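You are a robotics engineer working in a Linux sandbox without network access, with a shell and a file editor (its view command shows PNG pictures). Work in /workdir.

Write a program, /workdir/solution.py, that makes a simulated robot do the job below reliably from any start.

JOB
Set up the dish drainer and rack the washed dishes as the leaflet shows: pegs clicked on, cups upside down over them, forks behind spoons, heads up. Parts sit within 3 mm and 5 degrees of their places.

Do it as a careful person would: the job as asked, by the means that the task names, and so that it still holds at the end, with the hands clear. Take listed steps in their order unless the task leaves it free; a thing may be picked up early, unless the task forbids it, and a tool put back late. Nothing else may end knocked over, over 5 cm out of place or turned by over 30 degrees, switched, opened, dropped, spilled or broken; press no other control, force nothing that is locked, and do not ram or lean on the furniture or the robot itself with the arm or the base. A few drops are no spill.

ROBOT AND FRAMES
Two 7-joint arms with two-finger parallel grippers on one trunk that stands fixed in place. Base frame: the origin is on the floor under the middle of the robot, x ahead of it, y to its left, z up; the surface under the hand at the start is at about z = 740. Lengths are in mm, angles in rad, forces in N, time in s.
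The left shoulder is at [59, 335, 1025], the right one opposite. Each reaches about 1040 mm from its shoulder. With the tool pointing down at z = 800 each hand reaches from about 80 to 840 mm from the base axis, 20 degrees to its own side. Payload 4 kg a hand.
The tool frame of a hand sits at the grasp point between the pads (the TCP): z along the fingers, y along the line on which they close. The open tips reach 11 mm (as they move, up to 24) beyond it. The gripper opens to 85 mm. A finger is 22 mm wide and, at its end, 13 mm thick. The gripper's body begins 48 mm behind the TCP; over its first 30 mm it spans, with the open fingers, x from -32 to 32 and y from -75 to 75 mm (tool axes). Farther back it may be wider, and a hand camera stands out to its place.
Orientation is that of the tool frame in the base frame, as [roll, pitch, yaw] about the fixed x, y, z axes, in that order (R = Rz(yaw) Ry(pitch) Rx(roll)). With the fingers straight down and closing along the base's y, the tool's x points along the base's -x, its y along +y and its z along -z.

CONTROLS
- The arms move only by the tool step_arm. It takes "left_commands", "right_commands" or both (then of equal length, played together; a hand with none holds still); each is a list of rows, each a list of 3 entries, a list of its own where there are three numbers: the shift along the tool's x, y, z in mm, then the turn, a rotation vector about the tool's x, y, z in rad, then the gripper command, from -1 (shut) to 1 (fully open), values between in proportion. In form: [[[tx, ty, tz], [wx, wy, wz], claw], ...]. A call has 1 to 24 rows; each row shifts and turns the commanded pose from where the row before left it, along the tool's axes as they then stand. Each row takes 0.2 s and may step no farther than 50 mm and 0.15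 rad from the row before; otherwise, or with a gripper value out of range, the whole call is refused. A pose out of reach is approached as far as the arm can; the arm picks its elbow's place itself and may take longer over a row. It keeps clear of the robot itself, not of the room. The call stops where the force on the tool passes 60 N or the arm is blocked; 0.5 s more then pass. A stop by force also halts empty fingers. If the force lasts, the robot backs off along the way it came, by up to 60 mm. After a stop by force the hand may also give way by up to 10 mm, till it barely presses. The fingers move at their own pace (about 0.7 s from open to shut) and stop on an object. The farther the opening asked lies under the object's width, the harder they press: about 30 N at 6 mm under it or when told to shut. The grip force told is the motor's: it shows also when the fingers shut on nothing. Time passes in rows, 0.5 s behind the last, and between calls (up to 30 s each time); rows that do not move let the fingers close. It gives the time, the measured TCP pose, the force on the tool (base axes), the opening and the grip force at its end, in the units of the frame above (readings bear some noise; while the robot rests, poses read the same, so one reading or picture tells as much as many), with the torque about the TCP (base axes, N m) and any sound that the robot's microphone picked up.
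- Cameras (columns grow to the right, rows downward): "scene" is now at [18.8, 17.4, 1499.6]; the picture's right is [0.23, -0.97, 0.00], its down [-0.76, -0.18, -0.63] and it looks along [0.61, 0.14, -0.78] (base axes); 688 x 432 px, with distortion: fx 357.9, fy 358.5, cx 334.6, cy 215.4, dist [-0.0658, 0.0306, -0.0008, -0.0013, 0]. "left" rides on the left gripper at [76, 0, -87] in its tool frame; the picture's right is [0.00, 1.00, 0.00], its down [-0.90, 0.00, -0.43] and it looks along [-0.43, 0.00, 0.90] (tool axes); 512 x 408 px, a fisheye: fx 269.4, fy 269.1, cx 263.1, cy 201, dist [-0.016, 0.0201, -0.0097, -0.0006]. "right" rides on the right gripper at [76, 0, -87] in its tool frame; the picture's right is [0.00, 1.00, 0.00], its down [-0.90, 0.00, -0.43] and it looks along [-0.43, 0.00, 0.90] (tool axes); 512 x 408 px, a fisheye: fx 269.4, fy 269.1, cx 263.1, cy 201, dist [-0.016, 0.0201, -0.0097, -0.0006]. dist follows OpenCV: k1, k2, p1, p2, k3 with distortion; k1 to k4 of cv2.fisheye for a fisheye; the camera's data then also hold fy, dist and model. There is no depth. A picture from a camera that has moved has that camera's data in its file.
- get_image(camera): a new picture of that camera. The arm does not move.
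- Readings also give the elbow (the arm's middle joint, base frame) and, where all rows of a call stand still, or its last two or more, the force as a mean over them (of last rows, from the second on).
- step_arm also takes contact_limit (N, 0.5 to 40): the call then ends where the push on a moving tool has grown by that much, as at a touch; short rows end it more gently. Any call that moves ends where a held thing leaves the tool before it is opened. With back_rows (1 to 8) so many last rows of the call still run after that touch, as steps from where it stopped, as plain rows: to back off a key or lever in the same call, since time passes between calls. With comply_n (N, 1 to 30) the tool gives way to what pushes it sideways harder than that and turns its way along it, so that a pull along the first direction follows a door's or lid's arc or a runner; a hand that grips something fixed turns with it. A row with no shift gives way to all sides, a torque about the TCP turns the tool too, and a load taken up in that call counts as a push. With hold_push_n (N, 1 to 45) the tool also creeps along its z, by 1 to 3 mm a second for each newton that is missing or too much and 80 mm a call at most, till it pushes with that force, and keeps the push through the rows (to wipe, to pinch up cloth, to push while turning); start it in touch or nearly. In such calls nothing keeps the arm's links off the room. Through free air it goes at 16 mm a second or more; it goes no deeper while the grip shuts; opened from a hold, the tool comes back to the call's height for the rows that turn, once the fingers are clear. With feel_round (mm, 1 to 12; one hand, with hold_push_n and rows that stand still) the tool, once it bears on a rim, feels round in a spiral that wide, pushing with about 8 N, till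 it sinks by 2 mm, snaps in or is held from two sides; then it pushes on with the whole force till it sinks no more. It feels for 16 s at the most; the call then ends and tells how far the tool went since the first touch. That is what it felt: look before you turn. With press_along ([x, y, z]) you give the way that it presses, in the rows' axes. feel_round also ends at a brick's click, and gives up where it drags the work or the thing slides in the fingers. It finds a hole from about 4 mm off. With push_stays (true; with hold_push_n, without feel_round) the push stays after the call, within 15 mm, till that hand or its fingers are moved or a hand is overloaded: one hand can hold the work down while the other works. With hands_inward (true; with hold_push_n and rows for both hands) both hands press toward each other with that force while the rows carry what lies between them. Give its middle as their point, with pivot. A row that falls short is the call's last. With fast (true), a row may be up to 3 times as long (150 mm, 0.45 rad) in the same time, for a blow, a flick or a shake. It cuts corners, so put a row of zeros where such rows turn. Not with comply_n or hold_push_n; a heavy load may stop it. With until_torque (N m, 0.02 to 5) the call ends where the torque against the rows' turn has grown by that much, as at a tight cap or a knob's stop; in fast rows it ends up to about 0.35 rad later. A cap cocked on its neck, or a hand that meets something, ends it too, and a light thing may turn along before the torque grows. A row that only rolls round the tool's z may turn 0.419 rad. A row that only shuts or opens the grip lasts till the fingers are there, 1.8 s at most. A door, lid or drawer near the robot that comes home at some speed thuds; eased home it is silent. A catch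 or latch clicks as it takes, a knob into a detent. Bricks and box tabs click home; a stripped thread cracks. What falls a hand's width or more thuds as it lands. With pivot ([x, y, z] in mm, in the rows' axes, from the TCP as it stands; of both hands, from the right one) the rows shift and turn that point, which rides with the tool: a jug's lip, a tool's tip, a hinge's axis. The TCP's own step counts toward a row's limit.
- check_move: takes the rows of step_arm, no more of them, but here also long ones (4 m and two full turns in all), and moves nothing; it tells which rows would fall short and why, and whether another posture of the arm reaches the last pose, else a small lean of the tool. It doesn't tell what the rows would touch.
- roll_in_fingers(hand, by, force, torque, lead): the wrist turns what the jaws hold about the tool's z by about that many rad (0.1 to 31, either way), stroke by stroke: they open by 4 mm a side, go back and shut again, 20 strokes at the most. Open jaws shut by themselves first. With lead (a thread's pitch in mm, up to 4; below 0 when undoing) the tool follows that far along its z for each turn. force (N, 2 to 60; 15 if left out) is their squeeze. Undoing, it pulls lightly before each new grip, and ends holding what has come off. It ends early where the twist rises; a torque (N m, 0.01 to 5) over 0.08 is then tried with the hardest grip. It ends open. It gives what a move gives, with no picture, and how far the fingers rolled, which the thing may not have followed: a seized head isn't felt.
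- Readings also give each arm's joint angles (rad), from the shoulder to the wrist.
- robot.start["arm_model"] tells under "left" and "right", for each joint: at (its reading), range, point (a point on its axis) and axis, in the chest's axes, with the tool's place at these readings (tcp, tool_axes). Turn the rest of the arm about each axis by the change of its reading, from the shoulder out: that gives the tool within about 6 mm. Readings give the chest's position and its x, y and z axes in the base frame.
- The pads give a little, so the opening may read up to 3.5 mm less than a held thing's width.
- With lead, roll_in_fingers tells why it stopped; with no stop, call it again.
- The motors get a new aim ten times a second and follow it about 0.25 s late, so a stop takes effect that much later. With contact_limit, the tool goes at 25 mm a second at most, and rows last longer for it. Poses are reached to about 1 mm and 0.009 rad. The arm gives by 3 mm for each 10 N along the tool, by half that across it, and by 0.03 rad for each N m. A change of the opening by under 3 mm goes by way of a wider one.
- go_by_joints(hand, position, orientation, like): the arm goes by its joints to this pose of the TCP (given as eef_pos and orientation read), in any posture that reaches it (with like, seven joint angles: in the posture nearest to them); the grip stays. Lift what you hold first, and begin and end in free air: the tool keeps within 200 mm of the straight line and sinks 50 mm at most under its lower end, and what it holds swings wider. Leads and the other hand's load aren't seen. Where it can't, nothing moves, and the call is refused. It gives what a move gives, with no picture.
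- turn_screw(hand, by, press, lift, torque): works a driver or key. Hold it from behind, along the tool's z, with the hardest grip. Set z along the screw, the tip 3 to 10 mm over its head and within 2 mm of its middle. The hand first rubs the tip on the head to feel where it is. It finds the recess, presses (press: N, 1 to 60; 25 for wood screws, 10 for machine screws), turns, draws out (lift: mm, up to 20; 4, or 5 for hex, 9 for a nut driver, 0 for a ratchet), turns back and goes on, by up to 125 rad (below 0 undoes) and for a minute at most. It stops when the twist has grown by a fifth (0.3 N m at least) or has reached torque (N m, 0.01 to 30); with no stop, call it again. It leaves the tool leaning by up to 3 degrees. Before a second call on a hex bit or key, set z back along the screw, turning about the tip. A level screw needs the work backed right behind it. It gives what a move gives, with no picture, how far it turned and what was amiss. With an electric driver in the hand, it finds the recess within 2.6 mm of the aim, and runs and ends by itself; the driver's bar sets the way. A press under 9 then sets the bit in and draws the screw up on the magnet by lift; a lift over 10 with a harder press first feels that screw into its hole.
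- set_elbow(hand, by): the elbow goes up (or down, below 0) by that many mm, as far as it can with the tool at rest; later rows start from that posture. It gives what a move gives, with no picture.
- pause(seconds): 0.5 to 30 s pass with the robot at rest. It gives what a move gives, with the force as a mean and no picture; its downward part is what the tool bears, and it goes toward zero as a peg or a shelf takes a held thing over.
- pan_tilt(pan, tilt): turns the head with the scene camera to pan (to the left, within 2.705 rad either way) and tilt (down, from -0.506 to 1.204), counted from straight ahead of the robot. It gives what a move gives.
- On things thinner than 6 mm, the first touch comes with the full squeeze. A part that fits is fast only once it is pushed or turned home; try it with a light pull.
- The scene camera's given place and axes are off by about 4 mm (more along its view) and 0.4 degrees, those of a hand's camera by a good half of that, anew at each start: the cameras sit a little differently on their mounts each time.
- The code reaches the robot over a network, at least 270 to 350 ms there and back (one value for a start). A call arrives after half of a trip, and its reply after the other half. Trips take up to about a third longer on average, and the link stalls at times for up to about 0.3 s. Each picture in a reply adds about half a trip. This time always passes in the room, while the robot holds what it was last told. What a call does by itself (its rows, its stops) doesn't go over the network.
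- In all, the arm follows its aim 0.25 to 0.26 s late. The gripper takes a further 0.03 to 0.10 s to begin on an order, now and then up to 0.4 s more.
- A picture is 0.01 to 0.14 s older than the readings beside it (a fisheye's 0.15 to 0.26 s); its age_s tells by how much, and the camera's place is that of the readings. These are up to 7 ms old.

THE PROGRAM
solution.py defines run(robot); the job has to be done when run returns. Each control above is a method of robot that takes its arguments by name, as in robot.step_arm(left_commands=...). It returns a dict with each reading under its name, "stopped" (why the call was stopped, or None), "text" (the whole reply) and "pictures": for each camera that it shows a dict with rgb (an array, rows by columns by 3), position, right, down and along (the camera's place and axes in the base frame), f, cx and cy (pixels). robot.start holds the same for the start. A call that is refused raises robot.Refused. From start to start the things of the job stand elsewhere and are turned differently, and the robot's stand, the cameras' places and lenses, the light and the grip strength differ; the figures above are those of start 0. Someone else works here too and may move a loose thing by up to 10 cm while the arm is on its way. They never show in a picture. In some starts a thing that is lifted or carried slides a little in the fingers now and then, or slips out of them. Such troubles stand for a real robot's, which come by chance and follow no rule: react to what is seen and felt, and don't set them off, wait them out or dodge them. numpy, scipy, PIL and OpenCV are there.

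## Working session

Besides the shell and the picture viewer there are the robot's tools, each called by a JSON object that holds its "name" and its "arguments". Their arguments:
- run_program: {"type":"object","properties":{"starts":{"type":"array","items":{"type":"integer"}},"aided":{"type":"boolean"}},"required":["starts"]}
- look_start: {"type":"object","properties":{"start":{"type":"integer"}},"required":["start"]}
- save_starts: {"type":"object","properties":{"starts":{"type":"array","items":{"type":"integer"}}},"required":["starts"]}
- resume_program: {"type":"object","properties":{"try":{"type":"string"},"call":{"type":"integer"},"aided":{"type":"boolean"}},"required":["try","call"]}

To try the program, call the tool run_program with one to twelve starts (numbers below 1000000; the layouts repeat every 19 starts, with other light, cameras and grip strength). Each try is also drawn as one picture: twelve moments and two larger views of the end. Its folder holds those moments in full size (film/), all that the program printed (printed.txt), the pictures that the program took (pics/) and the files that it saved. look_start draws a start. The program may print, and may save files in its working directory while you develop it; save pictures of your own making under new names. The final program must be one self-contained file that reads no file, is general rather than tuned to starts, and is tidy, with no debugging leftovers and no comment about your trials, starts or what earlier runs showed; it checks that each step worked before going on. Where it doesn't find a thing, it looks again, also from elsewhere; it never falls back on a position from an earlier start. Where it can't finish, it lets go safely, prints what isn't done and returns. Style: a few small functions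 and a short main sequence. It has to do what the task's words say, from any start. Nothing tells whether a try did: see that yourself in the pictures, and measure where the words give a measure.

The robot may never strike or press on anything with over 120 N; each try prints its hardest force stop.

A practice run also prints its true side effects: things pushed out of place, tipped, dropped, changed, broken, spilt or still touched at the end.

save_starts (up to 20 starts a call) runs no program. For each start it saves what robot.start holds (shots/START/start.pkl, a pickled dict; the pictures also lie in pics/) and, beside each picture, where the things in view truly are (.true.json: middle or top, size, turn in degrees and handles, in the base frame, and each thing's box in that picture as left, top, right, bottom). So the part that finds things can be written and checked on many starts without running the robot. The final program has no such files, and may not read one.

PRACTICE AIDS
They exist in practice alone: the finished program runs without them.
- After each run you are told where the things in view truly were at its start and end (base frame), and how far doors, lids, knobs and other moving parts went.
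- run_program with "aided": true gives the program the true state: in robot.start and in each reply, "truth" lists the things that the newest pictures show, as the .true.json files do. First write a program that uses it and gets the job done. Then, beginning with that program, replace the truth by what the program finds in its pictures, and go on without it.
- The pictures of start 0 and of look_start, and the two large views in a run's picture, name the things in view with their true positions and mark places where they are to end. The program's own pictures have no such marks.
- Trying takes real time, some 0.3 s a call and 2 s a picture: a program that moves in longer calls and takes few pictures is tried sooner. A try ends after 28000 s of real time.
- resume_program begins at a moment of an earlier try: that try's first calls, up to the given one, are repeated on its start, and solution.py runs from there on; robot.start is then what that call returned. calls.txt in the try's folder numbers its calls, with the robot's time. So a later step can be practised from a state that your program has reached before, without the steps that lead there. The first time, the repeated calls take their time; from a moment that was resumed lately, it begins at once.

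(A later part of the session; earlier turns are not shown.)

```bash
cd /workdir && cat src/e_plan.py
```

```text
# ---------------------------------------------------------------- planning

BACK_OFF = 45.0
OVERHEAD = 90.0


def clearance(bodies, things, limit=40.0):
    """The least distance of the bodies, each a (shape, pose), from the table and the things."""
    points = np.concatenate([moved(pose, shape.skin) for shape, pose in bodies])
    least = min(limit, points[:, 2].min() - TABLE)
    for thing in things:
        near = ((points - thing.middle) ** 2).sum(1) < (thing.kind.shape.radius + max(least, 0)) ** 2
        if near.any():
            least = min(least, thing.kind.shape.distance(moved(inv(thing.pose), points[near]), max(least, 0.1)))
    return least


def bodies_at(arm, pose):
    return [(arm.shape, pose)] + ([(arm.load.kind.shape, pose @ arm.held)] if arm.load else [])


def height_of(bodies):
    return min(moved(pose, shape.corners)[:, 2].min() for shape, pose in bodies) - TABLE


def raised(arm, pose, height, give=None):
    """The pose higher up, and nearer to the shoulder (by give at most) where the arm's reach asks for that."""
    wrist = moved(pose, (0, 0, -HAND)) + (0, 0, height) - arm.shoulder
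    spread = norm(wrist[:2])
    inward = np.clip(spread - np.sqrt(max(690 ** 2 - wrist[2] ** 2, 0)), 0, give or 0.7 * max(height - 40, 0))
    return shift(*-wrist[:2] / spread * inward, height) @ pose


def is_clear(arm, start, end, things):
    """Whether the straight way is free, or at least not tighter than its start."""
    distance, angle = gap(start, end)
    length, done = distance + 4 * angle, 0.0
    room = clearance(bodies_at(arm, start), things)
    least = min(room, 8) - 2
    while done < length and room > least:
        done = min(done + max(room, 5), length)
        room = clearance(bodies_at(arm, between(start, end, done / length)), things)
    return room > least


def route(arm, target, joints, things):
    """Free poses over the hand and over the target, between which the arm can swing by its joints."""
    @functools.cache
    def escape(end, height, inward):
        pose, near = (target, joints) if end else (arm.pose, arm.joints)
        towards = (arm.shoulder - pose[:3, 3])[:2]
        top = shift(*towards / norm(towards) * inward) @ raised(arm, pose, height)
        top_joints, strain = arm.posture([top], near, 3)
        if (strain < np.inf and height_of(bodies_at(arm, top)) > OVERHEAD - 1
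                and clearance(bodies_at(arm, top), things) > 25 and is_clear(arm, pose, top, things)):
            return top, top_joints if end or height or inward else arm.joints

    def free(first, last):
        for share in np.linspace(0, 1, int(np.abs(last - first).max() / 0.1) + 3)[1:-1]:
            bodies, margin = bodies_at(arm, arm.tool_pose(first + share * (last - first))), 25 * np.sin(np.pi * share)
            if height_of(bodies) < OVERHEAD - 10 or clearance(bodies, things, 50) < 20 + margin:
                return False
        return True

    offsets = list(itertools.product((0, 30, 60, 100, 150, 220), (0, 70, 160)))
    for first, last in sorted(itertools.product(offsets, repeat=2), key=lambda pair: sum(pair[0] + pair[1])):
        rise, fall = escape(0, *first), escape(1, *last)
        if rise and fall and free(rise[1], fall[1]):
            return rise[0], *fall
    raise Trouble(f'no free way for the {arm.side} arm')


def travel(arm, target, things, near=None):
    """Takes the hand, with what it holds, over the things to the target, in a posture near the given one."""
    things = [thing for thing in things if thing is not arm.load]
    joints, strain = arm.posture([target]) if near is None else arm.posture([target], near, 3)
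    if strain == np.inf:
        raise Trouble(f"out of the {arm.side} arm's reach")
    distance, angle = gap(arm.pose, target)
    if distance < 100 and angle < 25 and np.abs(joints - arm.joints).max() < 0.7:
        if is_clear(arm, arm.pose, target, things) or is_clear(arm, target, arm.pose, things):
            return arm.go(target)
    rise, fall, fall_joints = route(arm, target, joints, things)
    try:
        if gap(arm.pose, rise)[0] > 1:
            arm.go(rise, within=6)
    except Shortfall:
        if height_of(bodies_at(arm, arm.pose)) < OVERHEAD - 10:
            raise
    arm.swing(fall, fall_joints)
    if gap(fall, target)[0] > 1:
        arm.go(target)


@dataclass(eq=False)
class Grasp:
    """The tool's pose on a thing, the thing's width there, and the openings before and after holding it.
    settling is how the tool's pose on the thing changes as the fingers squeeze."""
    pose: np.ndarray
    width: float
    opening: float
    release: float
    cost: float = 0.0
    settling: np.ndarray = field(default_factory=shift)

    @property
    def taking(self):
        return hand_shape(self.opening, self.width)

    @property
    def leaving(self):
        return hand_shape(self.release, self.width)


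def pinch(frame, inset, width, opening, release, cost=0.0):
    """A grasp with the finger tips inset mm beyond the origin of the frame."""
    return Grasp(frame @ shift(z=inset - finger_tip(width)), width, opening, release, cost)


def rim_pinch(lean, side, cost=0.0):
    """A grasp on a plate's rim, which turns in the fingers till it lies flat on the pads."""
    before, after = (hand_pose((-58, 0, 19), 0, angle) @ turn(z=side) for angle in (lean, 61.5))
    return replace(pinch(before, 5, 4, 15, 12, cost), settling=after @ shift(z=-5.5) @ inv(before))


def usual_grasps(kind):
    if kind is RACK:
        return [pinch(hand_pose((-32, 0, 58), 0, lean), 14, 69, 82, 78, abs(lean - 20) / 60) for lean in (10, 20, 30, 40)]
    if kind is HOLDER:
        outside = [pinch(hand_pose((0, -lean / 3, 62), 90, lean), 14, 58, 80, 68, abs(lean) / 40)
                   for lean in (-30, -15, 0, 15, 30, 45, 55)]
        dividers = [pinch(hand_pose((-13.75, 0, 78), 0, lean) @ shift(x=11 - 10.5 * np.cos(np.radians(lean))),
                          10.5 * np.sin(np.radians(lean)), 38, 54, 50, 3) for lean in (35, 45)]
        return outside + dividers
    if kind is PEG:
        return [pinch(hand_pose((0, 0, 36), 0, lean), 13, 14.5, 32, 26, abs(lean) / 20) for lean in (0, 15, 30)]
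    if kind is PLATE:
        return [rim_pinch(50, side) for side in (90, -90)]
    if kind is CUP:
        base = [pinch(turn(x=180) @ hand_pose((0, 0, -16), 0, lean), 13, 51, 74, 63, abs(lean - 20) / 30)
                for lean in (0, 15, 30, 45)]
        return base + [pinch(hand_pose((0, 0, 58), 0, lean), 12, 57, 78, 74, lean / 30) for lean in (0, 20)]
    return [pinch(hand_pose((depth, 0, 90), 0, lean), 0, 11.4, 28, 18, abs(lean - 70) / 10 + 2 - depth)
            for lean in (65, 70, 75) for depth in (1.5, -1.5)]


def awkward_grasps(kind):
    """More grasps, for things that have fallen over or lie close to others."""
    if kind is RACK:
        return [pinch(hand_pose((-32, 0, 58), 0, lean), 14, 69, 82, 78, 3) for lean in (-20, -5, 55, 70)]
    if kind is HOLDER:
        lying = [pinch(inv(HOLDER_LYING) @ hand_pose((0, 17, 44), 90, lean), 4, 78, 85, 85, 3) for lean in (-30, 0, 30)]
        return lying + [pinch(hand_pose((0, -37, 50), 90, lean), 14, 58, 80, 68, 3) for lean in (70, 90)]
    if kind is PEG:
        low = [pinch(hand_pose((0, 0, z), 0, lean), inset, 14.5, 28, 24, 3 - inset / 4)
               for z, lean, inset in ((36, 45, 6), (32, 62, 0.5), (32, 72, 2), (32, 95, 5))]
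        tight = [pinch(hand_pose((0, 0, z), 0, 95), 5, 14, opening, 22, 5) for z, opening in ((48, 20), (22, 23))]
        return low + tight + [pinch(inv(PEG_LYING) @ hand_pose((0, y, 2), azimuth, 0), 0, 60, 70, 68, 5)
                              for y in (-6, 6) for azimuth in (84, 96)]
    if kind is PLATE:
        return [rim_pinch(lean, 90, 3) for lean in (42, 60)]
    if kind is CUP:
        return [pinch(turn(x=180) @ hand_pose((0, 0, -20), 0, 60), 10, 51, 70, 63, 3),
                pinch(hand_pose((0, 0, 58), 0, 85), 12, 57, 78, 74, 3)]
    on_edge = [pinch(hand_pose((0, 0, z), 90, 90), 2, 8, 18, 16, 5) for z in (65, 40, 15)]
    return on_edge + [pinch(hand_pose((depth, 0, z), 0, lean), 0, 11.4, 20, 17, 4) for z, lean, depth in
                      ((90, 75, -0.5), (90, 60, -2.5), (90, 90, 2), (65, 90, 2), (40, 90, 2), (15, 90, 2))]


@functools.lru_cache(maxsize=None)
def grasps_of(kind, awkward):
    grasps = usual_grasps(kind) + awkward * awkward_grasps(kind)
    return grasps + [replace(grasp, pose=grasp.pose @ turn(z=180), cost=grasp.cost + 3) for grasp in awkward * grasps]


def symmetries(kind):
    return [turn(z=angle) for angle in range(0, 360, 15 if kind in TURNED else 180)]


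@dataclass
class Hold:
    """A way to have the hand at a thing: its pose, the joints there and the cost."""
    pose: np.ndarray = None
    joints: np.ndarray = None
    cost: float = np.inf


def best_hold(arm, kind, pose, grip, hand, things, lift=70.0, least=0.5):
    """The easiest way to have the hand at grip on a thing at the pose, in reach and clear, also backed off or raised."""
    options = []
    if kind in CUTLERY:
        things = [thing for thing in things if not (thing.placed and thing.kind in CUTLERY)]
    for tool in [pose @ symmetry @ grip for symmetry in symmetries(kind)]:
        wrist = moved(tool, (0, 0, -HAND))
        if norm(wrist - arm.shoulder) < UPPER_ARM + FOREARM and wrist[2] > TABLE + 90 and height_of([(hand, tool)]) > 0:
            path = [tool, tool @ shift(z=-BACK_OFF), raised(arm, tool, lift)]
            options.append((Hold(tool, *arm.posture(path, weight=0.02)), path))
    best = Hold()
    for hold, path in sorted(options, key=lambda option: option[0].cost):
        if hold.cost >= best.cost:
            break
        room = 20.0
        for tool in [path[0]] + [between(path[0], end, share) for end in path[1:] for share in (0.3, 0.6, 1)]:
            room = min(room, clearance([(hand, tool)], things, room))
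            if room < least:
                break
        else:
            hold.cost += 16 / (room + 2) - 16 / 22
            best = min(best, hold, key=lambda option: option.cost)
    return best


@dataclass
class Plan:
    """An arm takes a thing with a grasp. It sets it down at a stop, or hands it over there, or goes to the goal."""
    cost: float = np.inf
    thing: Thing = None
    arm: Arm = None
    grasp: Grasp = None
    stop: np.ndarray = None
    taker: tuple = None


def hand_as_thing(shape, pose):
    return Thing(Kind('hand', 0, '', shape, []), pose)


def costs_at(ways, kind, pose, things, taking):
    """The cost of each way, an (arm, grasp), to take or to leave a thing at the pose; hopeless ways are left out."""
    costs = {(arm, grasp): best_hold(arm, kind, pose, grasp.pose, grasp.taking if taking else grasp.leaving, things).cost
             + grasp.cost / 2 for arm, grasp in ways}
    return dict(sorted(((way, cost) for way, cost in costs.items() if cost < np.inf), key=lambda item: item[1]))


def direct_plan(thing, picks, puts):
    return min([Plan(picks[way] + puts[way], thing, *way) for way in picks if way in puts] + [Plan()],
               key=lambda plan: plan.cost)


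def handover_plan(thing, picks, puts, things, spot):
    """One hand holds the thing level over the spot, and the other takes it from there."""
    best = Plan()
    for (giver, first), (taker, second) in itertools.product(list(picks)[:5], list(puts)[:8]):
        if giver is taker or first.pose[:3, 2] @ second.pose[:3, 2] > 0.1:
            continue
        for height in (200, 260, 320):
            cost = picks[giver, first] + puts[taker, second] + 4 + height / 150
            stop = shift(*spot[:2], TABLE + height) @ turn(x=90 * taker.outward * np.sign(second.pose[2, 2]))
            give = best_hold(giver, thing.kind, stop, first.pose, first.leaving, things, 0, 15) if cost < best.cost else Hold()
            if give.cost < np.inf:
                others = things + [hand_as_thing(first.leaving, give.pose)]
                cost += (give.cost + best_hold(taker, thing.kind, stop, second.pose, second.taking, others, 0).cost) / 3
                best = min(best, Plan(cost, thing, giver, first, stop, (taker, second)), key=lambda plan: plan.cost)
    return best


def free_stands(scene, thing, near):
    """Free poses to let the thing go in, spot by spot: where its like stood at first, then on the table near a point."""
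    kind, others = thing.kind, scene.others(thing)
    stances = kind.stances + kind.mishaps
    if kind in CUTLERY:
        stances = [(shift(z=4) @ FLAT, FULL_TURN), (ON_REST @ turn(z=45), FULL_TURN)]
    homes = ([home.pose] for home in sorted(scene.homes, key=lambda home: norm(home.middle - near))
             if home.kind in group_of(kind))
    spots = ([shift(*spot) @ turn(z=yaw) @ stance for stance, headings in stances for yaw in range(*headings, 45)]
             for spot in sorted(scene.spots, key=lambda spot: norm(spot - near)))
    for poses in itertools.chain(homes, spots):
        if free := [pose for pose in poses if clearance([(kind.shape, shift(z=17) @ pose)], others, 17) > 15]:
            yield free


def stopover_plan(scene, thing, picks, puts, away=0.0):
    """Sets the thing down on a free spot, at least so far away, from where it can be taken to the goal."""
    best, kind, things = Plan(), thing.kind, scene.others(thing)
    stands = free_stands(scene, thing, (thing.middle + (1040, 0, 1480)) / 3)
    stands = (stops for stops in stands if gap(stops[0], thing.pose)[0] >= away)
    for stops in itertools.islice(stands, 40 if picks else 0):
        for stop in stops:
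            leave = costs_at(list(picks)[:4], kind, stop, things, False)
            take = costs_at(puts, kind, stop, things, True) if leave else {}
            if take:
                first, second = direct_plan(thing, picks, leave), direct_plan(thing, take, puts)
                plan = Plan(first.cost + second.cost + 3, thing, first.arm, first.grasp, stop)
                best = min(best, plan, key=lambda option: option.cost)
        if best.cost < np.inf:
            break
    return best


def plan_for(scene, candidates, goal):
    """The easiest way to get one of the candidates to the goal; harder ways are only weighed if need be."""
    kind, spot = candidates[0].kind, moved(scene.the(DRAINER).pose, (-170, 0, 0)) * (1, 0.5, 1)

    def rounds():
        for awkward in (False, True):
            ways = list(itertools.product(scene.arms, grasps_of(kind, awkward)))
            puts = costs_at(ways, kind, goal, scene.others(*candidates), False)
            starts = [(thing, costs_at(ways, kind, thing.pose, scene.others(thing), True)) for thing in candidates]
            yield [direct_plan(thing, picks, puts) for thing, picks in starts], 9 + 3 * awkward
            yield [handover_plan(thing, picks, puts, scene.others(thing), spot) for thing, picks in starts], 14
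        yield [stopover_plan(scene, thing, picks, puts) for thing, picks in starts], np.inf

    best = Plan()
    for plans, good_enough in rounds():
        best = min([best] + plans, key=lambda plan: plan.cost)
        if best.cost < good_enough:
            return best
    return None


def clearing_plan(scene, blocked):
    """Sets down elsewhere a neighbour that touches the blocked thing or keeps the hand from it."""
    def room(thing):
        return blocked.kind.shape.distance(moved(inv(blocked.pose) @ thing.pose, thing.kind.shape.skin))

    def picks_of(thing, *without):
        ways = itertools.product(scene.arms, grasps_of(thing.kind, True))
        return costs_at(ways, thing.kind, thing.pose, scene.others(thing, *without), True)

    for thing in sorted(scene.loose(), key=room):
        if thing is not blocked and (room(thing) < 10 or room(thing) < 50 and picks_of(blocked, thing)):
            picks = picks_of(thing)
            plan = stopover_plan(scene, thing, picks, picks, away=170)
            if plan.thing:
                return plan
    return None


def slides(scene, blocked):
    """Pieces of cutlery round the blocked one, each with a free slide; those that make most room by the handle first."""
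    options = []
    for thing in [piece for piece in scene.loose(blocked.middle, 100) if piece.kind in CUTLERY]:
        skin, others = moved(thing.pose, thing.kind.shape.skin), scene.others(thing)
        handle = skin[thing.kind.shape.skin[:, 2] < 100]

        def rooms(points, things):
            return np.array([other.kind.shape.distance(moved(inv(other.pose), points), 22) for other in things])

        for way in np.r_[ring(14, 0, count=12), ring(26, 0, count=12)]:
            before, *later = (rooms(skin + share * way, others) for share in (0, 0.3, 0.6, 1))
            if (later > before.clip(None, 2) - 2).all() and norm(scene.spots - thing.middle - way, axis=1).min() < 45:
                neighbours = scene.others(thing, scene.the(REST))
                gain = (rooms(handle + way, neighbours) - rooms(handle, neighbours)).sum()
                options.append((gain - norm(way) / 20, thing, way))
    return [option[1:] for option in sorted(options, key=lambda option: -option[0]) if option[0] > 0]


def finger_on(scene, thing):
    """The arm and the hold with which the shut fingers touch a piece of cutlery from above."""
    along = np.degrees(np.arctan2(thing.pose[1, 2], thing.pose[0, 2]))
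    tips = [hand_pose(thing.middle + (0, 0, 3), azimuth, 0) @ shift(y=aside, z=-finger_tip(0))
            for azimuth in (along, along + 180) for aside in (-4, 0, 4)]
    return min([(arm, best_hold(arm, thing.kind, thing.pose, inv(thing.pose) @ tip, hand_shape(0), scene.others(thing)))
                for arm in scene.arms for tip in tips], key=lambda option: option[1].cost)
```

```bash
cd /workdir && cat src/d_arm.py src/f_scene.py
```

```text
# ---------------------------------------------------------------- the arms

UPPER_ARM, FOREARM, HAND = 420.8, 314.4, 309.5
TRUNK = 125.0
JOINT_LOW = np.array([-3.05, -2.19, -3.05, 0.04, -3.05, -2.04, -3.05])
JOINT_HIGH = np.array([3.05, 2.19, 3.05, 2.53, 3.05, 2.04, 3.05])
DOWN = turn(x=180)


def hand_pose(point, azimuth, lean):
    """Fingers down at the point, leaning towards the azimuth, with the camera on that side."""
    return shift(*point) @ turn(z=azimuth) @ turn(y=-lean) @ DOWN


class Arm:
    def __init__(self, robot, side):
        self.robot, self.side = robot, side
        self.outward = 1 if side == 'left' else -1
        self.signs = np.array([-1, 1, 1, 1, 1, 1, 1] if side == 'left' else [1, 1, -1, 1, -1, 1, -1])
        self.shoulder = np.array(robot.start['chest position']) + (60, 330 * self.outward, 0)
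        self.bias = np.zeros(3)
        self.claw, self.clicked = 1.0, False
        self.load = self.held = self.grasp = None
        self.read(robot.start)
        self.camera = inv(self.pose) @ camera_pose(robot.start['pictures'][side])

    def read(self, reply):
        self.pose = shift(*(reply[f'{self.side}_eef_pos'] + self.bias))
        self.pose[:3, :3] = Rotation.from_euler('xyz', reply[f'{self.side}_orientation']).as_matrix()
        self.joints = np.array(reply[f'{self.side}_joint angles'])
        self.opening = reply[f'{self.side}_opening']
        self.force = np.array(reply[f'{self.side}_wrist_force'])
        if self.load:
            self.load.pose = self.pose @ self.held
        return reply

    @property
    def shape(self):
        return hand_shape(int(np.clip(round(self.opening), 0, 85)))

    def tool_pose(self, joints):
        a = joints * self.signs
        upper = spin(2, a[0]) @ spin(1, a[1]) @ spin(2, a[2])
        fore = upper @ spin(1, a[3])
        pose = np.eye(4)
        pose[:3, :3] = fore @ spin(2, a[4]) @ spin(1, a[5]) @ spin(2, a[6] + np.pi)
        pose[:3, 3] = self.shoulder + UPPER_ARM * upper[:, 2] + FOREARM * fore[:, 2] + HAND * pose[:3, 2]
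        return pose

    def postures(self, pose):
        """Joint angles for the pose, for several places of the elbow and both of the wrist, and their strain."""
        swivel = np.radians(np.arange(-75, 76, 15))
        wrist = pose[:3, 3] - HAND * pose[:3, 2] - self.shoulder
        reach = norm(wrist)
        along = wrist / reach
        up = np.array([0, 0, 1]) - along[2] * along
        aside = (np.outer(np.cos(swivel), up) + np.outer(np.sin(swivel), np.cross(along, up))) / norm(up)
        cosine = np.clip((UPPER_ARM ** 2 + reach ** 2 - FOREARM ** 2) / (2 * UPPER_ARM * reach), -1, 1)
        elbow = cosine * along + np.sqrt(1 - cosine ** 2) * aside
        a = np.zeros((len(swivel), 7))
        a[:, 0], a[:, 1] = np.arctan2(elbow[:, 1], elbow[:, 0]), np.arccos(elbow[:, 2].clip(-1, 1))
        axes = spin(2, a[:, 0]) @ spin(1, a[:, 1])
        fore = np.einsum('nji,nj->ni', axes, wrist - UPPER_ARM * elbow)
        a[:, 2], a[:, 3] = np.arctan2(fore[:, 1], fore[:, 0]), np.arctan2(norm(fore[:, :2], axis=1), fore[:, 2])
        rest = (axes @ spin(2, a[:, 2]) @ spin(1, a[:, 3])).transpose(0, 2, 1) @ pose[:3, :3]
        a[:, 4], a[:, 5] = np.arctan2(rest[:, 1, 2], rest[:, 0, 2]), np.arccos(rest[:, 2, 2].clip(-1, 1))
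        a[:, 6] = np.arctan2(-rest[:, 2, 1], rest[:, 2, 0])
        flipped = a * (1, 1, 1, 1, 1, -1, 1) - np.pi * np.sign(a) * (0, 0, 0, 0, 1, 0, 1)
        joints = np.r_[a, flipped] * self.signs
        margin = np.minimum(joints - JOINT_LOW, JOINT_HIGH - joints)
        strain = (np.tile(swivel, 2) ** 2 + 3 * (ramp(-margin / (.6, .4, .6, .45, .8, .5, .9), -1, 0) ** 2).sum(1)
                  + 4 * ramp(-joints[:, 3], -0.9, -0.2) ** 2 + 2 * ramp(-np.abs(joints[:, 5]), -0.45, 0) ** 2
                  + 2 * ramp(-self.outward * np.arctan2(wrist[1], wrist[0]), 0.5, 1.5))
        within_limits = (margin > (.1, .1, .1, .06, .2, .1, .2)).all(1) & (joints[:, 3] > 0.25)
        return joints, np.where(within_limits & (norm((wrist + self.shoulder)[:2]) > TRUNK), strain, np.inf)

    def posture(self, poses, near=None, weight=0.1):
        """The easiest joint angles at the first pose from which the others are reached too, and their strain."""
        options = [self.postures(pose) for pose in poses]
        joints = options[0][0]
        strain = np.max([strain + 100 * (np.abs(other - joints).max(1) > 2) for other, strain in options], axis=0)
        near = self.joints if near is None else near
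        strain = strain + weight * np.abs(joints - near).sum(1) + 2.5 * (joints[:, 5] * near[5] < 0)
        return joints[strain.argmin()], strain.min() if strain.min() < 100 else np.inf

    def step(self, rows, **options):
        reply = self.read(self.robot.step_arm(**{f'{self.side}_commands': rows}, **options))
        self.clicked |= 'snap' in reply['text']
        return reply

    def row(self, way):
        """The command row of a shift in the base frame."""
        return [(way @ self.pose[:3, :3]).tolist(), [0, 0, 0], self.claw]

    @property
    def still(self):
        return self.row(np.zeros(3))

    def wait(self, count=1):
        self.step([self.still] * count)

    def glide(self, target, stride=30.0, touch=None):
        """Goes straight to the target; tells whether it was stopped on the way."""
        while True:
            total = untwist(inv(self.pose) @ target)
            count = int(max(norm(total[:3]) / stride, norm(total[3:]) / 6)) + 1
            rows = [[(turn(*-total[3:] * i / count)[:3, :3] @ total[:3] / count).tolist(),
                     np.radians(total[3:] / count).tolist(), self.claw] for i in range(count)]
            rows.append(self.still)
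            stopped = self.step(rows[:24], **({'contact_limit': touch} if touch else {}))['stopped']
            if stopped or len(rows) <= 25:
                return bool(stopped)

    def go(self, target, stride=30.0, within=2.5, touch=None):
        """Goes straight to the target through free air."""
        for attempt in range(3):
            if self.glide(between(self.pose, target, 0.7) if attempt else target, stride, touch):
                raise Trouble(f'the {self.side} hand was stopped on its way')
            distance, angle = gap(self.pose, target)
            if distance < within and angle < 1:
                return
        if distance > 4 or angle > 2:
            raise Shortfall(f'the {self.side} hand fell short')

    def swing(self, pose, joints, splits=3):
        """Goes to the pose by the joints; where the robot finds no way, in shorter parts, and these straight at last."""
        angles = Rotation.from_matrix(pose[:3, :3]).as_euler('xyz')
        try:
            reply = self.robot.go_by_joints(hand=self.side, position=(pose[:3, 3] - self.bias).tolist(),
                                            orientation=angles.tolist(), like=joints.tolist())
        except self.robot.Refused:
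            if not splits:
                return self.go(pose)
            halfway = (self.joints + joints) / 2
            self.swing(self.tool_pose(halfway), halfway, splits - 1)
            return self.swing(pose, joints, splits - 1)
        if self.read(reply)['stopped']:
            raise Trouble(f'the {self.side} arm was stopped: {reply["stopped"]}')

    def jaws(self, opening):
        self.claw = float(np.clip(opening / 42.5 - 1, -1, 1))
        self.wait()

    def open_for(self, grasp):
        self.grasp = grasp
        self.jaws(grasp.opening)

    def look(self):
        data = self.robot.get_image(camera=self.side)['pictures'][self.side]
        return Picture(data, self.pose @ self.camera, (self.shape, self.pose))


# ---------------------------------------------------------------- keeping track of the things

GROUPS = [[PLATE], [CUP], [HOLDER], CUTLERY, [PEG], [RACK]]
HEAD_VIEWS = [(0.1, 0.82), (0.45, 0.85), (-0.35, 0.85), (0.1, 0.6), (0.1, 1.1)]
STUD_VIEWS = [(-16, -50, 70, 55, 300), (-66, -100, 70, 0, 230), (-166, 100, 35, 0, 230), (-66, 0, -70, 0, 340),
              (-66, 50, -70, 40, 230)]
SEARCH_VIEWS = [(0, 60), (70, 0), (-70, 0), (0, 5), (60, 55), (-60, 55)]


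class Scene:
    """The robot and what it knows of the things on the table."""

    def __init__(self, robot):
        self.robot = robot
        self.arms = [Arm(robot, side) for side in ('left', 'right')]
        self.things, self.lost, self.spots, self.homes = [], [], [], []
        self.handled = self.head_view = None
        self.head_error = np.eye(4)

    def the(self, kind):
        return next((thing for thing in self.things if thing.kind is kind), None)

    def others(self, *these):
        return [thing for thing in self.things if thing not in these]

    def loose(self, near=0.0, within=np.inf):
        return [thing for thing in self.others(*[arm.load for arm in self.arms])
                if not thing.placed and norm(thing.middle - near) < within]

    def riders(self):
        """The drainer and all that has its place on it."""
        return [thing for thing in self.things if thing.placed and thing.kind not in (LEAFLET, REST)]

    def lose(self, thing):
        self.things.remove(thing)
        self.lost.append(thing)

    def head_picture(self, view=HEAD_VIEWS[0], arm=None):
        if view != self.head_view:
            self.robot.pan_tilt(pan=view[0], tilt=view[1])
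            self.head_view = view
        data = self.robot.get_image(camera='scene')['pictures']['scene']
        return Picture(data, camera_pose(data) @ self.head_error, arm and (arm.shape, arm.pose))


def group_of(kind):
    return next(group for group in GROUPS if kind in group)


def park(scene, *arms):
    for arm in arms:
        pose = hand_pose((200, 560 * arm.outward, TABLE + 340), 45 * arm.outward, 0)
        if gap(arm.pose, pose)[0] > 30:
            travel(arm, pose, scene.things)


def view_of(arm, point, azimuth, lean, distance):
    """A tool pose from which the hand's camera looks at the point; the azimuth counts from the shoulder's view."""
    x, y, _ = point - arm.shoulder
    pose = hand_pose(point, np.degrees(np.arctan2(y, x)) + azimuth, lean)
    return raised(arm, shift(*point - moved(pose @ arm.camera, (0, 0, distance))) @ pose, 0, 150)


def find_drainer(scene):
    for view in HEAD_VIEWS:
        picture = scene.head_picture(view)
        find_things(picture, [[DRAINER]], scene.things)
        if scene.things:
            drainer = scene.the(DRAINER)
            scene.things.append(Thing(LEAFLET, find_leaflet(picture, drainer).pose, placed=True))
            drainer.placed = True
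            return picture
    raise Trouble('the drainer is nowhere to be seen')


def calibrate(scene, head_picture):
    """Finds how the cameras sit and where the drainer stands, from pictures of its studs."""
    drainer, sightings = scene.the(DRAINER), []
    for number, arm in enumerate(scene.arms):
        for x, y, azimuth, lean, distance in STUD_VIEWS:
            point = moved(drainer.pose, (x, y * arm.outward, STUD_TOP))
            with contextlib.suppress(Trouble):
                travel(arm, view_of(arm, point, azimuth * arm.outward, lean, distance), scene.things)
                picture = arm.look()
                sightings += [(number, picture, *spot) for spot in stud_spots(picture, drainer)]
        park(scene, arm)

    def misses(x):
        stand, errors = drainer.pose @ twist([x[0], x[1], 0, 0, 0, x[2]]), x[3:].reshape(2, 9)
        pixels = [picture.project(moved(stand, top), shift(*errors[number, 6:]) @ picture.pose @ twist(errors[number, :6]))
                  - pixel for number, picture, top, pixel in sightings]
        return np.r_[np.ravel(pixels), (0.25 * errors / np.repeat([4, 0.4, 1.5], 3)).ravel()]

    result = least_squares(misses, np.zeros(21), loss='soft_l1', f_scale=0.4)
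    result = least_squares(misses, result.x, loss='cauchy', f_scale=0.6)
    if len(sightings) < 16 or np.median(np.abs(result.fun)) > 0.6:
        raise Trouble('the studs do not show clearly')
    drainer.pose = drainer.pose @ twist([*result.x[:2], 0, 0, 0, result.x[2]])
    for arm, error in zip(scene.arms, result.x[3:].reshape(2, 9)):
        arm.camera, arm.bias, arm.pose = arm.camera @ twist(error[:6]), error[6:], shift(*error[6:]) @ arm.pose
    seen = fit_standing(head_picture, DRAINER, drainer.pose, [], 25, 2).pose
    slack = np.array([4, 4, 10, 0.4, 0.4, 0.4])
    start = refine([head_picture], DRAINER, seen, head_picture.pose, slack, []).pose
    scene.head_error = inv(head_picture.pose) @ drainer.pose @ inv(start) @ head_picture.pose


def review(scene, picture, things):
    """Fits the things anew where the picture shows them well, and gives up as lost those that are gone."""
    for thing in things:
        others, grain = scene.others(thing), picture.pixel_size(thing.middle)
        in_view = picture.outline(thing.kind.shape, thing.pose, others)[2]
        if in_view < 0.3:
            continue
        fit, kind = best_reading(picture, thing.kind, thing.pose, others, 14, 8)
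        if in_view < 0.55:
            if fit.match > 0.7 and kind is thing.kind and grain < min(2, thing.grain / 3):
                thing.pose, thing.grain = fit.pose, 3 * grain
        elif fit.match < (0.5 if in_view > 0.8 and not thing.fallen else 0.35):
            scene.lose(thing)
        elif grain < 1.5 * thing.grain or gap(thing.pose, fit.pose)[0] > 4 * grain:
            thing.kind, thing.pose, thing.grain = kind, fit.pose, grain if grain < 2 else np.inf


def look_at(scene, point, azimuth, lean, distance):
    """A picture of the point from the hand on its side."""
    right = int(point[1] < 0)
    park(scene, scene.arms[1 - right])
    travel(scene.arms[right], view_of(scene.arms[right], point, azimuth, lean, distance), scene.things)
    return scene.arms[right].look()


def look_closely(scene):
    """Shows a hand's camera the things that only the head has seen. Stray cutlery may lie askew and is sought anew."""
    for thing in scene.loose():
        if scene.homes and thing.kind in CUTLERY and thing.grain == np.inf:
            scene.lose(thing)
    for thing in sorted(scene.loose(), key=lambda thing: -thing.middle[1]):
        if thing in scene.things and thing.grain == np.inf:
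            with contextlib.suppress(Trouble):
                picture = look_at(scene, thing.middle, 0, 20, 300)
                review(scene, picture, [other for other in scene.loose() if picture.pixel_size(other.middle) < 2])
            if thing in scene.things and thing.grain == np.inf:
                scene.lose(thing)


def review_cutlery(scene, pictures, things):
    """Gives up as lost the pieces that, seen from several sides, do not lie as they seemed to from one."""
    for thing in things:
        fits = [(refine(pictures, kind, thing.pose, shift(*thing.middle), PLANAR, scene.others(thing)), kind) for kind in CUTLERY]
        fit, kind = max(fits, key=lambda item: item[0].match)
        if fit.match > 0.7 and fit.in_view > 0.5:
            thing.kind, thing.pose = kind, fit.pose
        elif fit.in_view > 0.5:
            scene.lose(thing)


def look_for(scene, group, point):
    """Looks round the point from three sides for the missing things of the group, however they may lie."""
    point, pictures = np.r_[point[:2], TABLE + 30], []
    for azimuth, lean in SEARCH_VIEWS:
        with contextlib.suppress(Trouble):
            pictures.append(look_at(scene, point, azimuth, lean, 330))
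            review(scene, pictures[-1], scene.loose(point, 200))
        if len(pictures) == 3:
            review_cutlery(scene, pictures, [thing for thing in scene.loose(point, 170) if thing.kind in CUTLERY])
            break
    while len(pictures) == 3 and missing(group, scene.things):
        thing = find_fallen(pictures, group, point, scene.things)
        if not thing:
            break
        scene.things.append(thing)


def look_for_lost(scene, searches=5):
    while scene.lost and searches:
        thing = scene.lost.pop()
        if missing(group_of(thing.kind), scene.things):
            look_for(scene, group_of(thing.kind), thing.middle)
            searches -= 1


def move_drainer(scene, motion):
    for thing in scene.riders():
        thing.pose = motion @ thing.pose


def follow_drainer(scene, picture, reach=12, angle=3, least=0.0):
    """Fits the drainer together with what stands firmly on it, and tells whether the fit holds.
    If it does, and is off by more than least, all on the drainer moves along."""
    drainer = scene.the(DRAINER)
    firm = [thing for thing in scene.riders() if thing.kind not in (PLATE, FORK, SPOON)]
    whole = replace(DRAINER, shape=Assembly([(thing.kind.shape, inv(drainer.pose) @ thing.pose) for thing in firm]))
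    spans = PLANAR * np.repeat([reach, angle], 3)
    fit = track(picture, whole, drainer.pose, shift(*drainer.middle), spans, scene.others(*firm))
    if fit.match > 0.5 and fit.in_view > 0.08 and np.dot(gap(fit.pose, drainer.pose), (1, 2)) > least:
        move_drainer(scene, fit.pose @ inv(drainer.pose))
    return fit.match > 0.5 or fit.in_view < 0.08


def follow_stud(scene, picture, place):
    """Corrects the drainer's pose by the stud at the place, if that shows."""
    top = moved(scene.the(DRAINER).pose, (*place[:2, 3], STUD_TOP))
    pixel = stud_spot(picture, top)
    if pixel is not None:
        move_drainer(scene, shift(*picture.point_at(pixel, top) - top))


def drainer_has_moved(scene, picture):
    """Looks for the drainer far and wide in a picture of the head's."""
    before = scene.the(DRAINER).pose
    follow_drainer(scene, picture, 105, 30, 9)
    return scene.the(DRAINER).pose is not before


def survey(scene):
    """Looks from one place after another till all things are found."""
    for view in HEAD_VIEWS:
        park(scene, *scene.arms)
        picture = scene.head_picture(view)
        drainer_has_moved(scene, picture)
        review(scene, picture, scene.loose())
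        look_for_lost(scene)
        for mishaps in (False, False, True):
            find_things(picture, GROUPS, scene.things, mishaps)
        look_closely(scene)
        look_for_lost(scene)
        if not any(missing(group, scene.things) for group in GROUPS):
            return


def sweep(scene, kind):
    """Goes over the whole table with the hands' cameras, for things of the kind."""
    for y, x in itertools.product((130, 400, -130, -400), (-150, 120)):
        if missing(group_of(kind), scene.things):
            look_for(scene, group_of(kind), moved(scene.the(DRAINER).pose, (x, y, 0)))


def cutlery_rest(things):
    """The rest, which lies under the row of cutlery."""
    row = np.array([[*thing.middle[:2], heading(thing.pose)] for thing in things if thing.kind in CUTLERY] or [[0, 0, 0]])
    return Thing(REST, shift(*row.mean(0)[:2], TABLE) @ turn(z=np.median(row[:, 2])), placed=True)


def table_spots(things):
    """Places among the things, which are surely on the table."""
    hull = ConvexHull([thing.middle[:2] for thing in things]).equations
    spots = [spot for spot in WORK_AREA if (spot[:2] % 40 < 20).all() and (hull @ (*spot[:2], 1)).max() < -15]
    return spots + [np.r_[thing.middle[:2], TABLE] for thing in things]
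```

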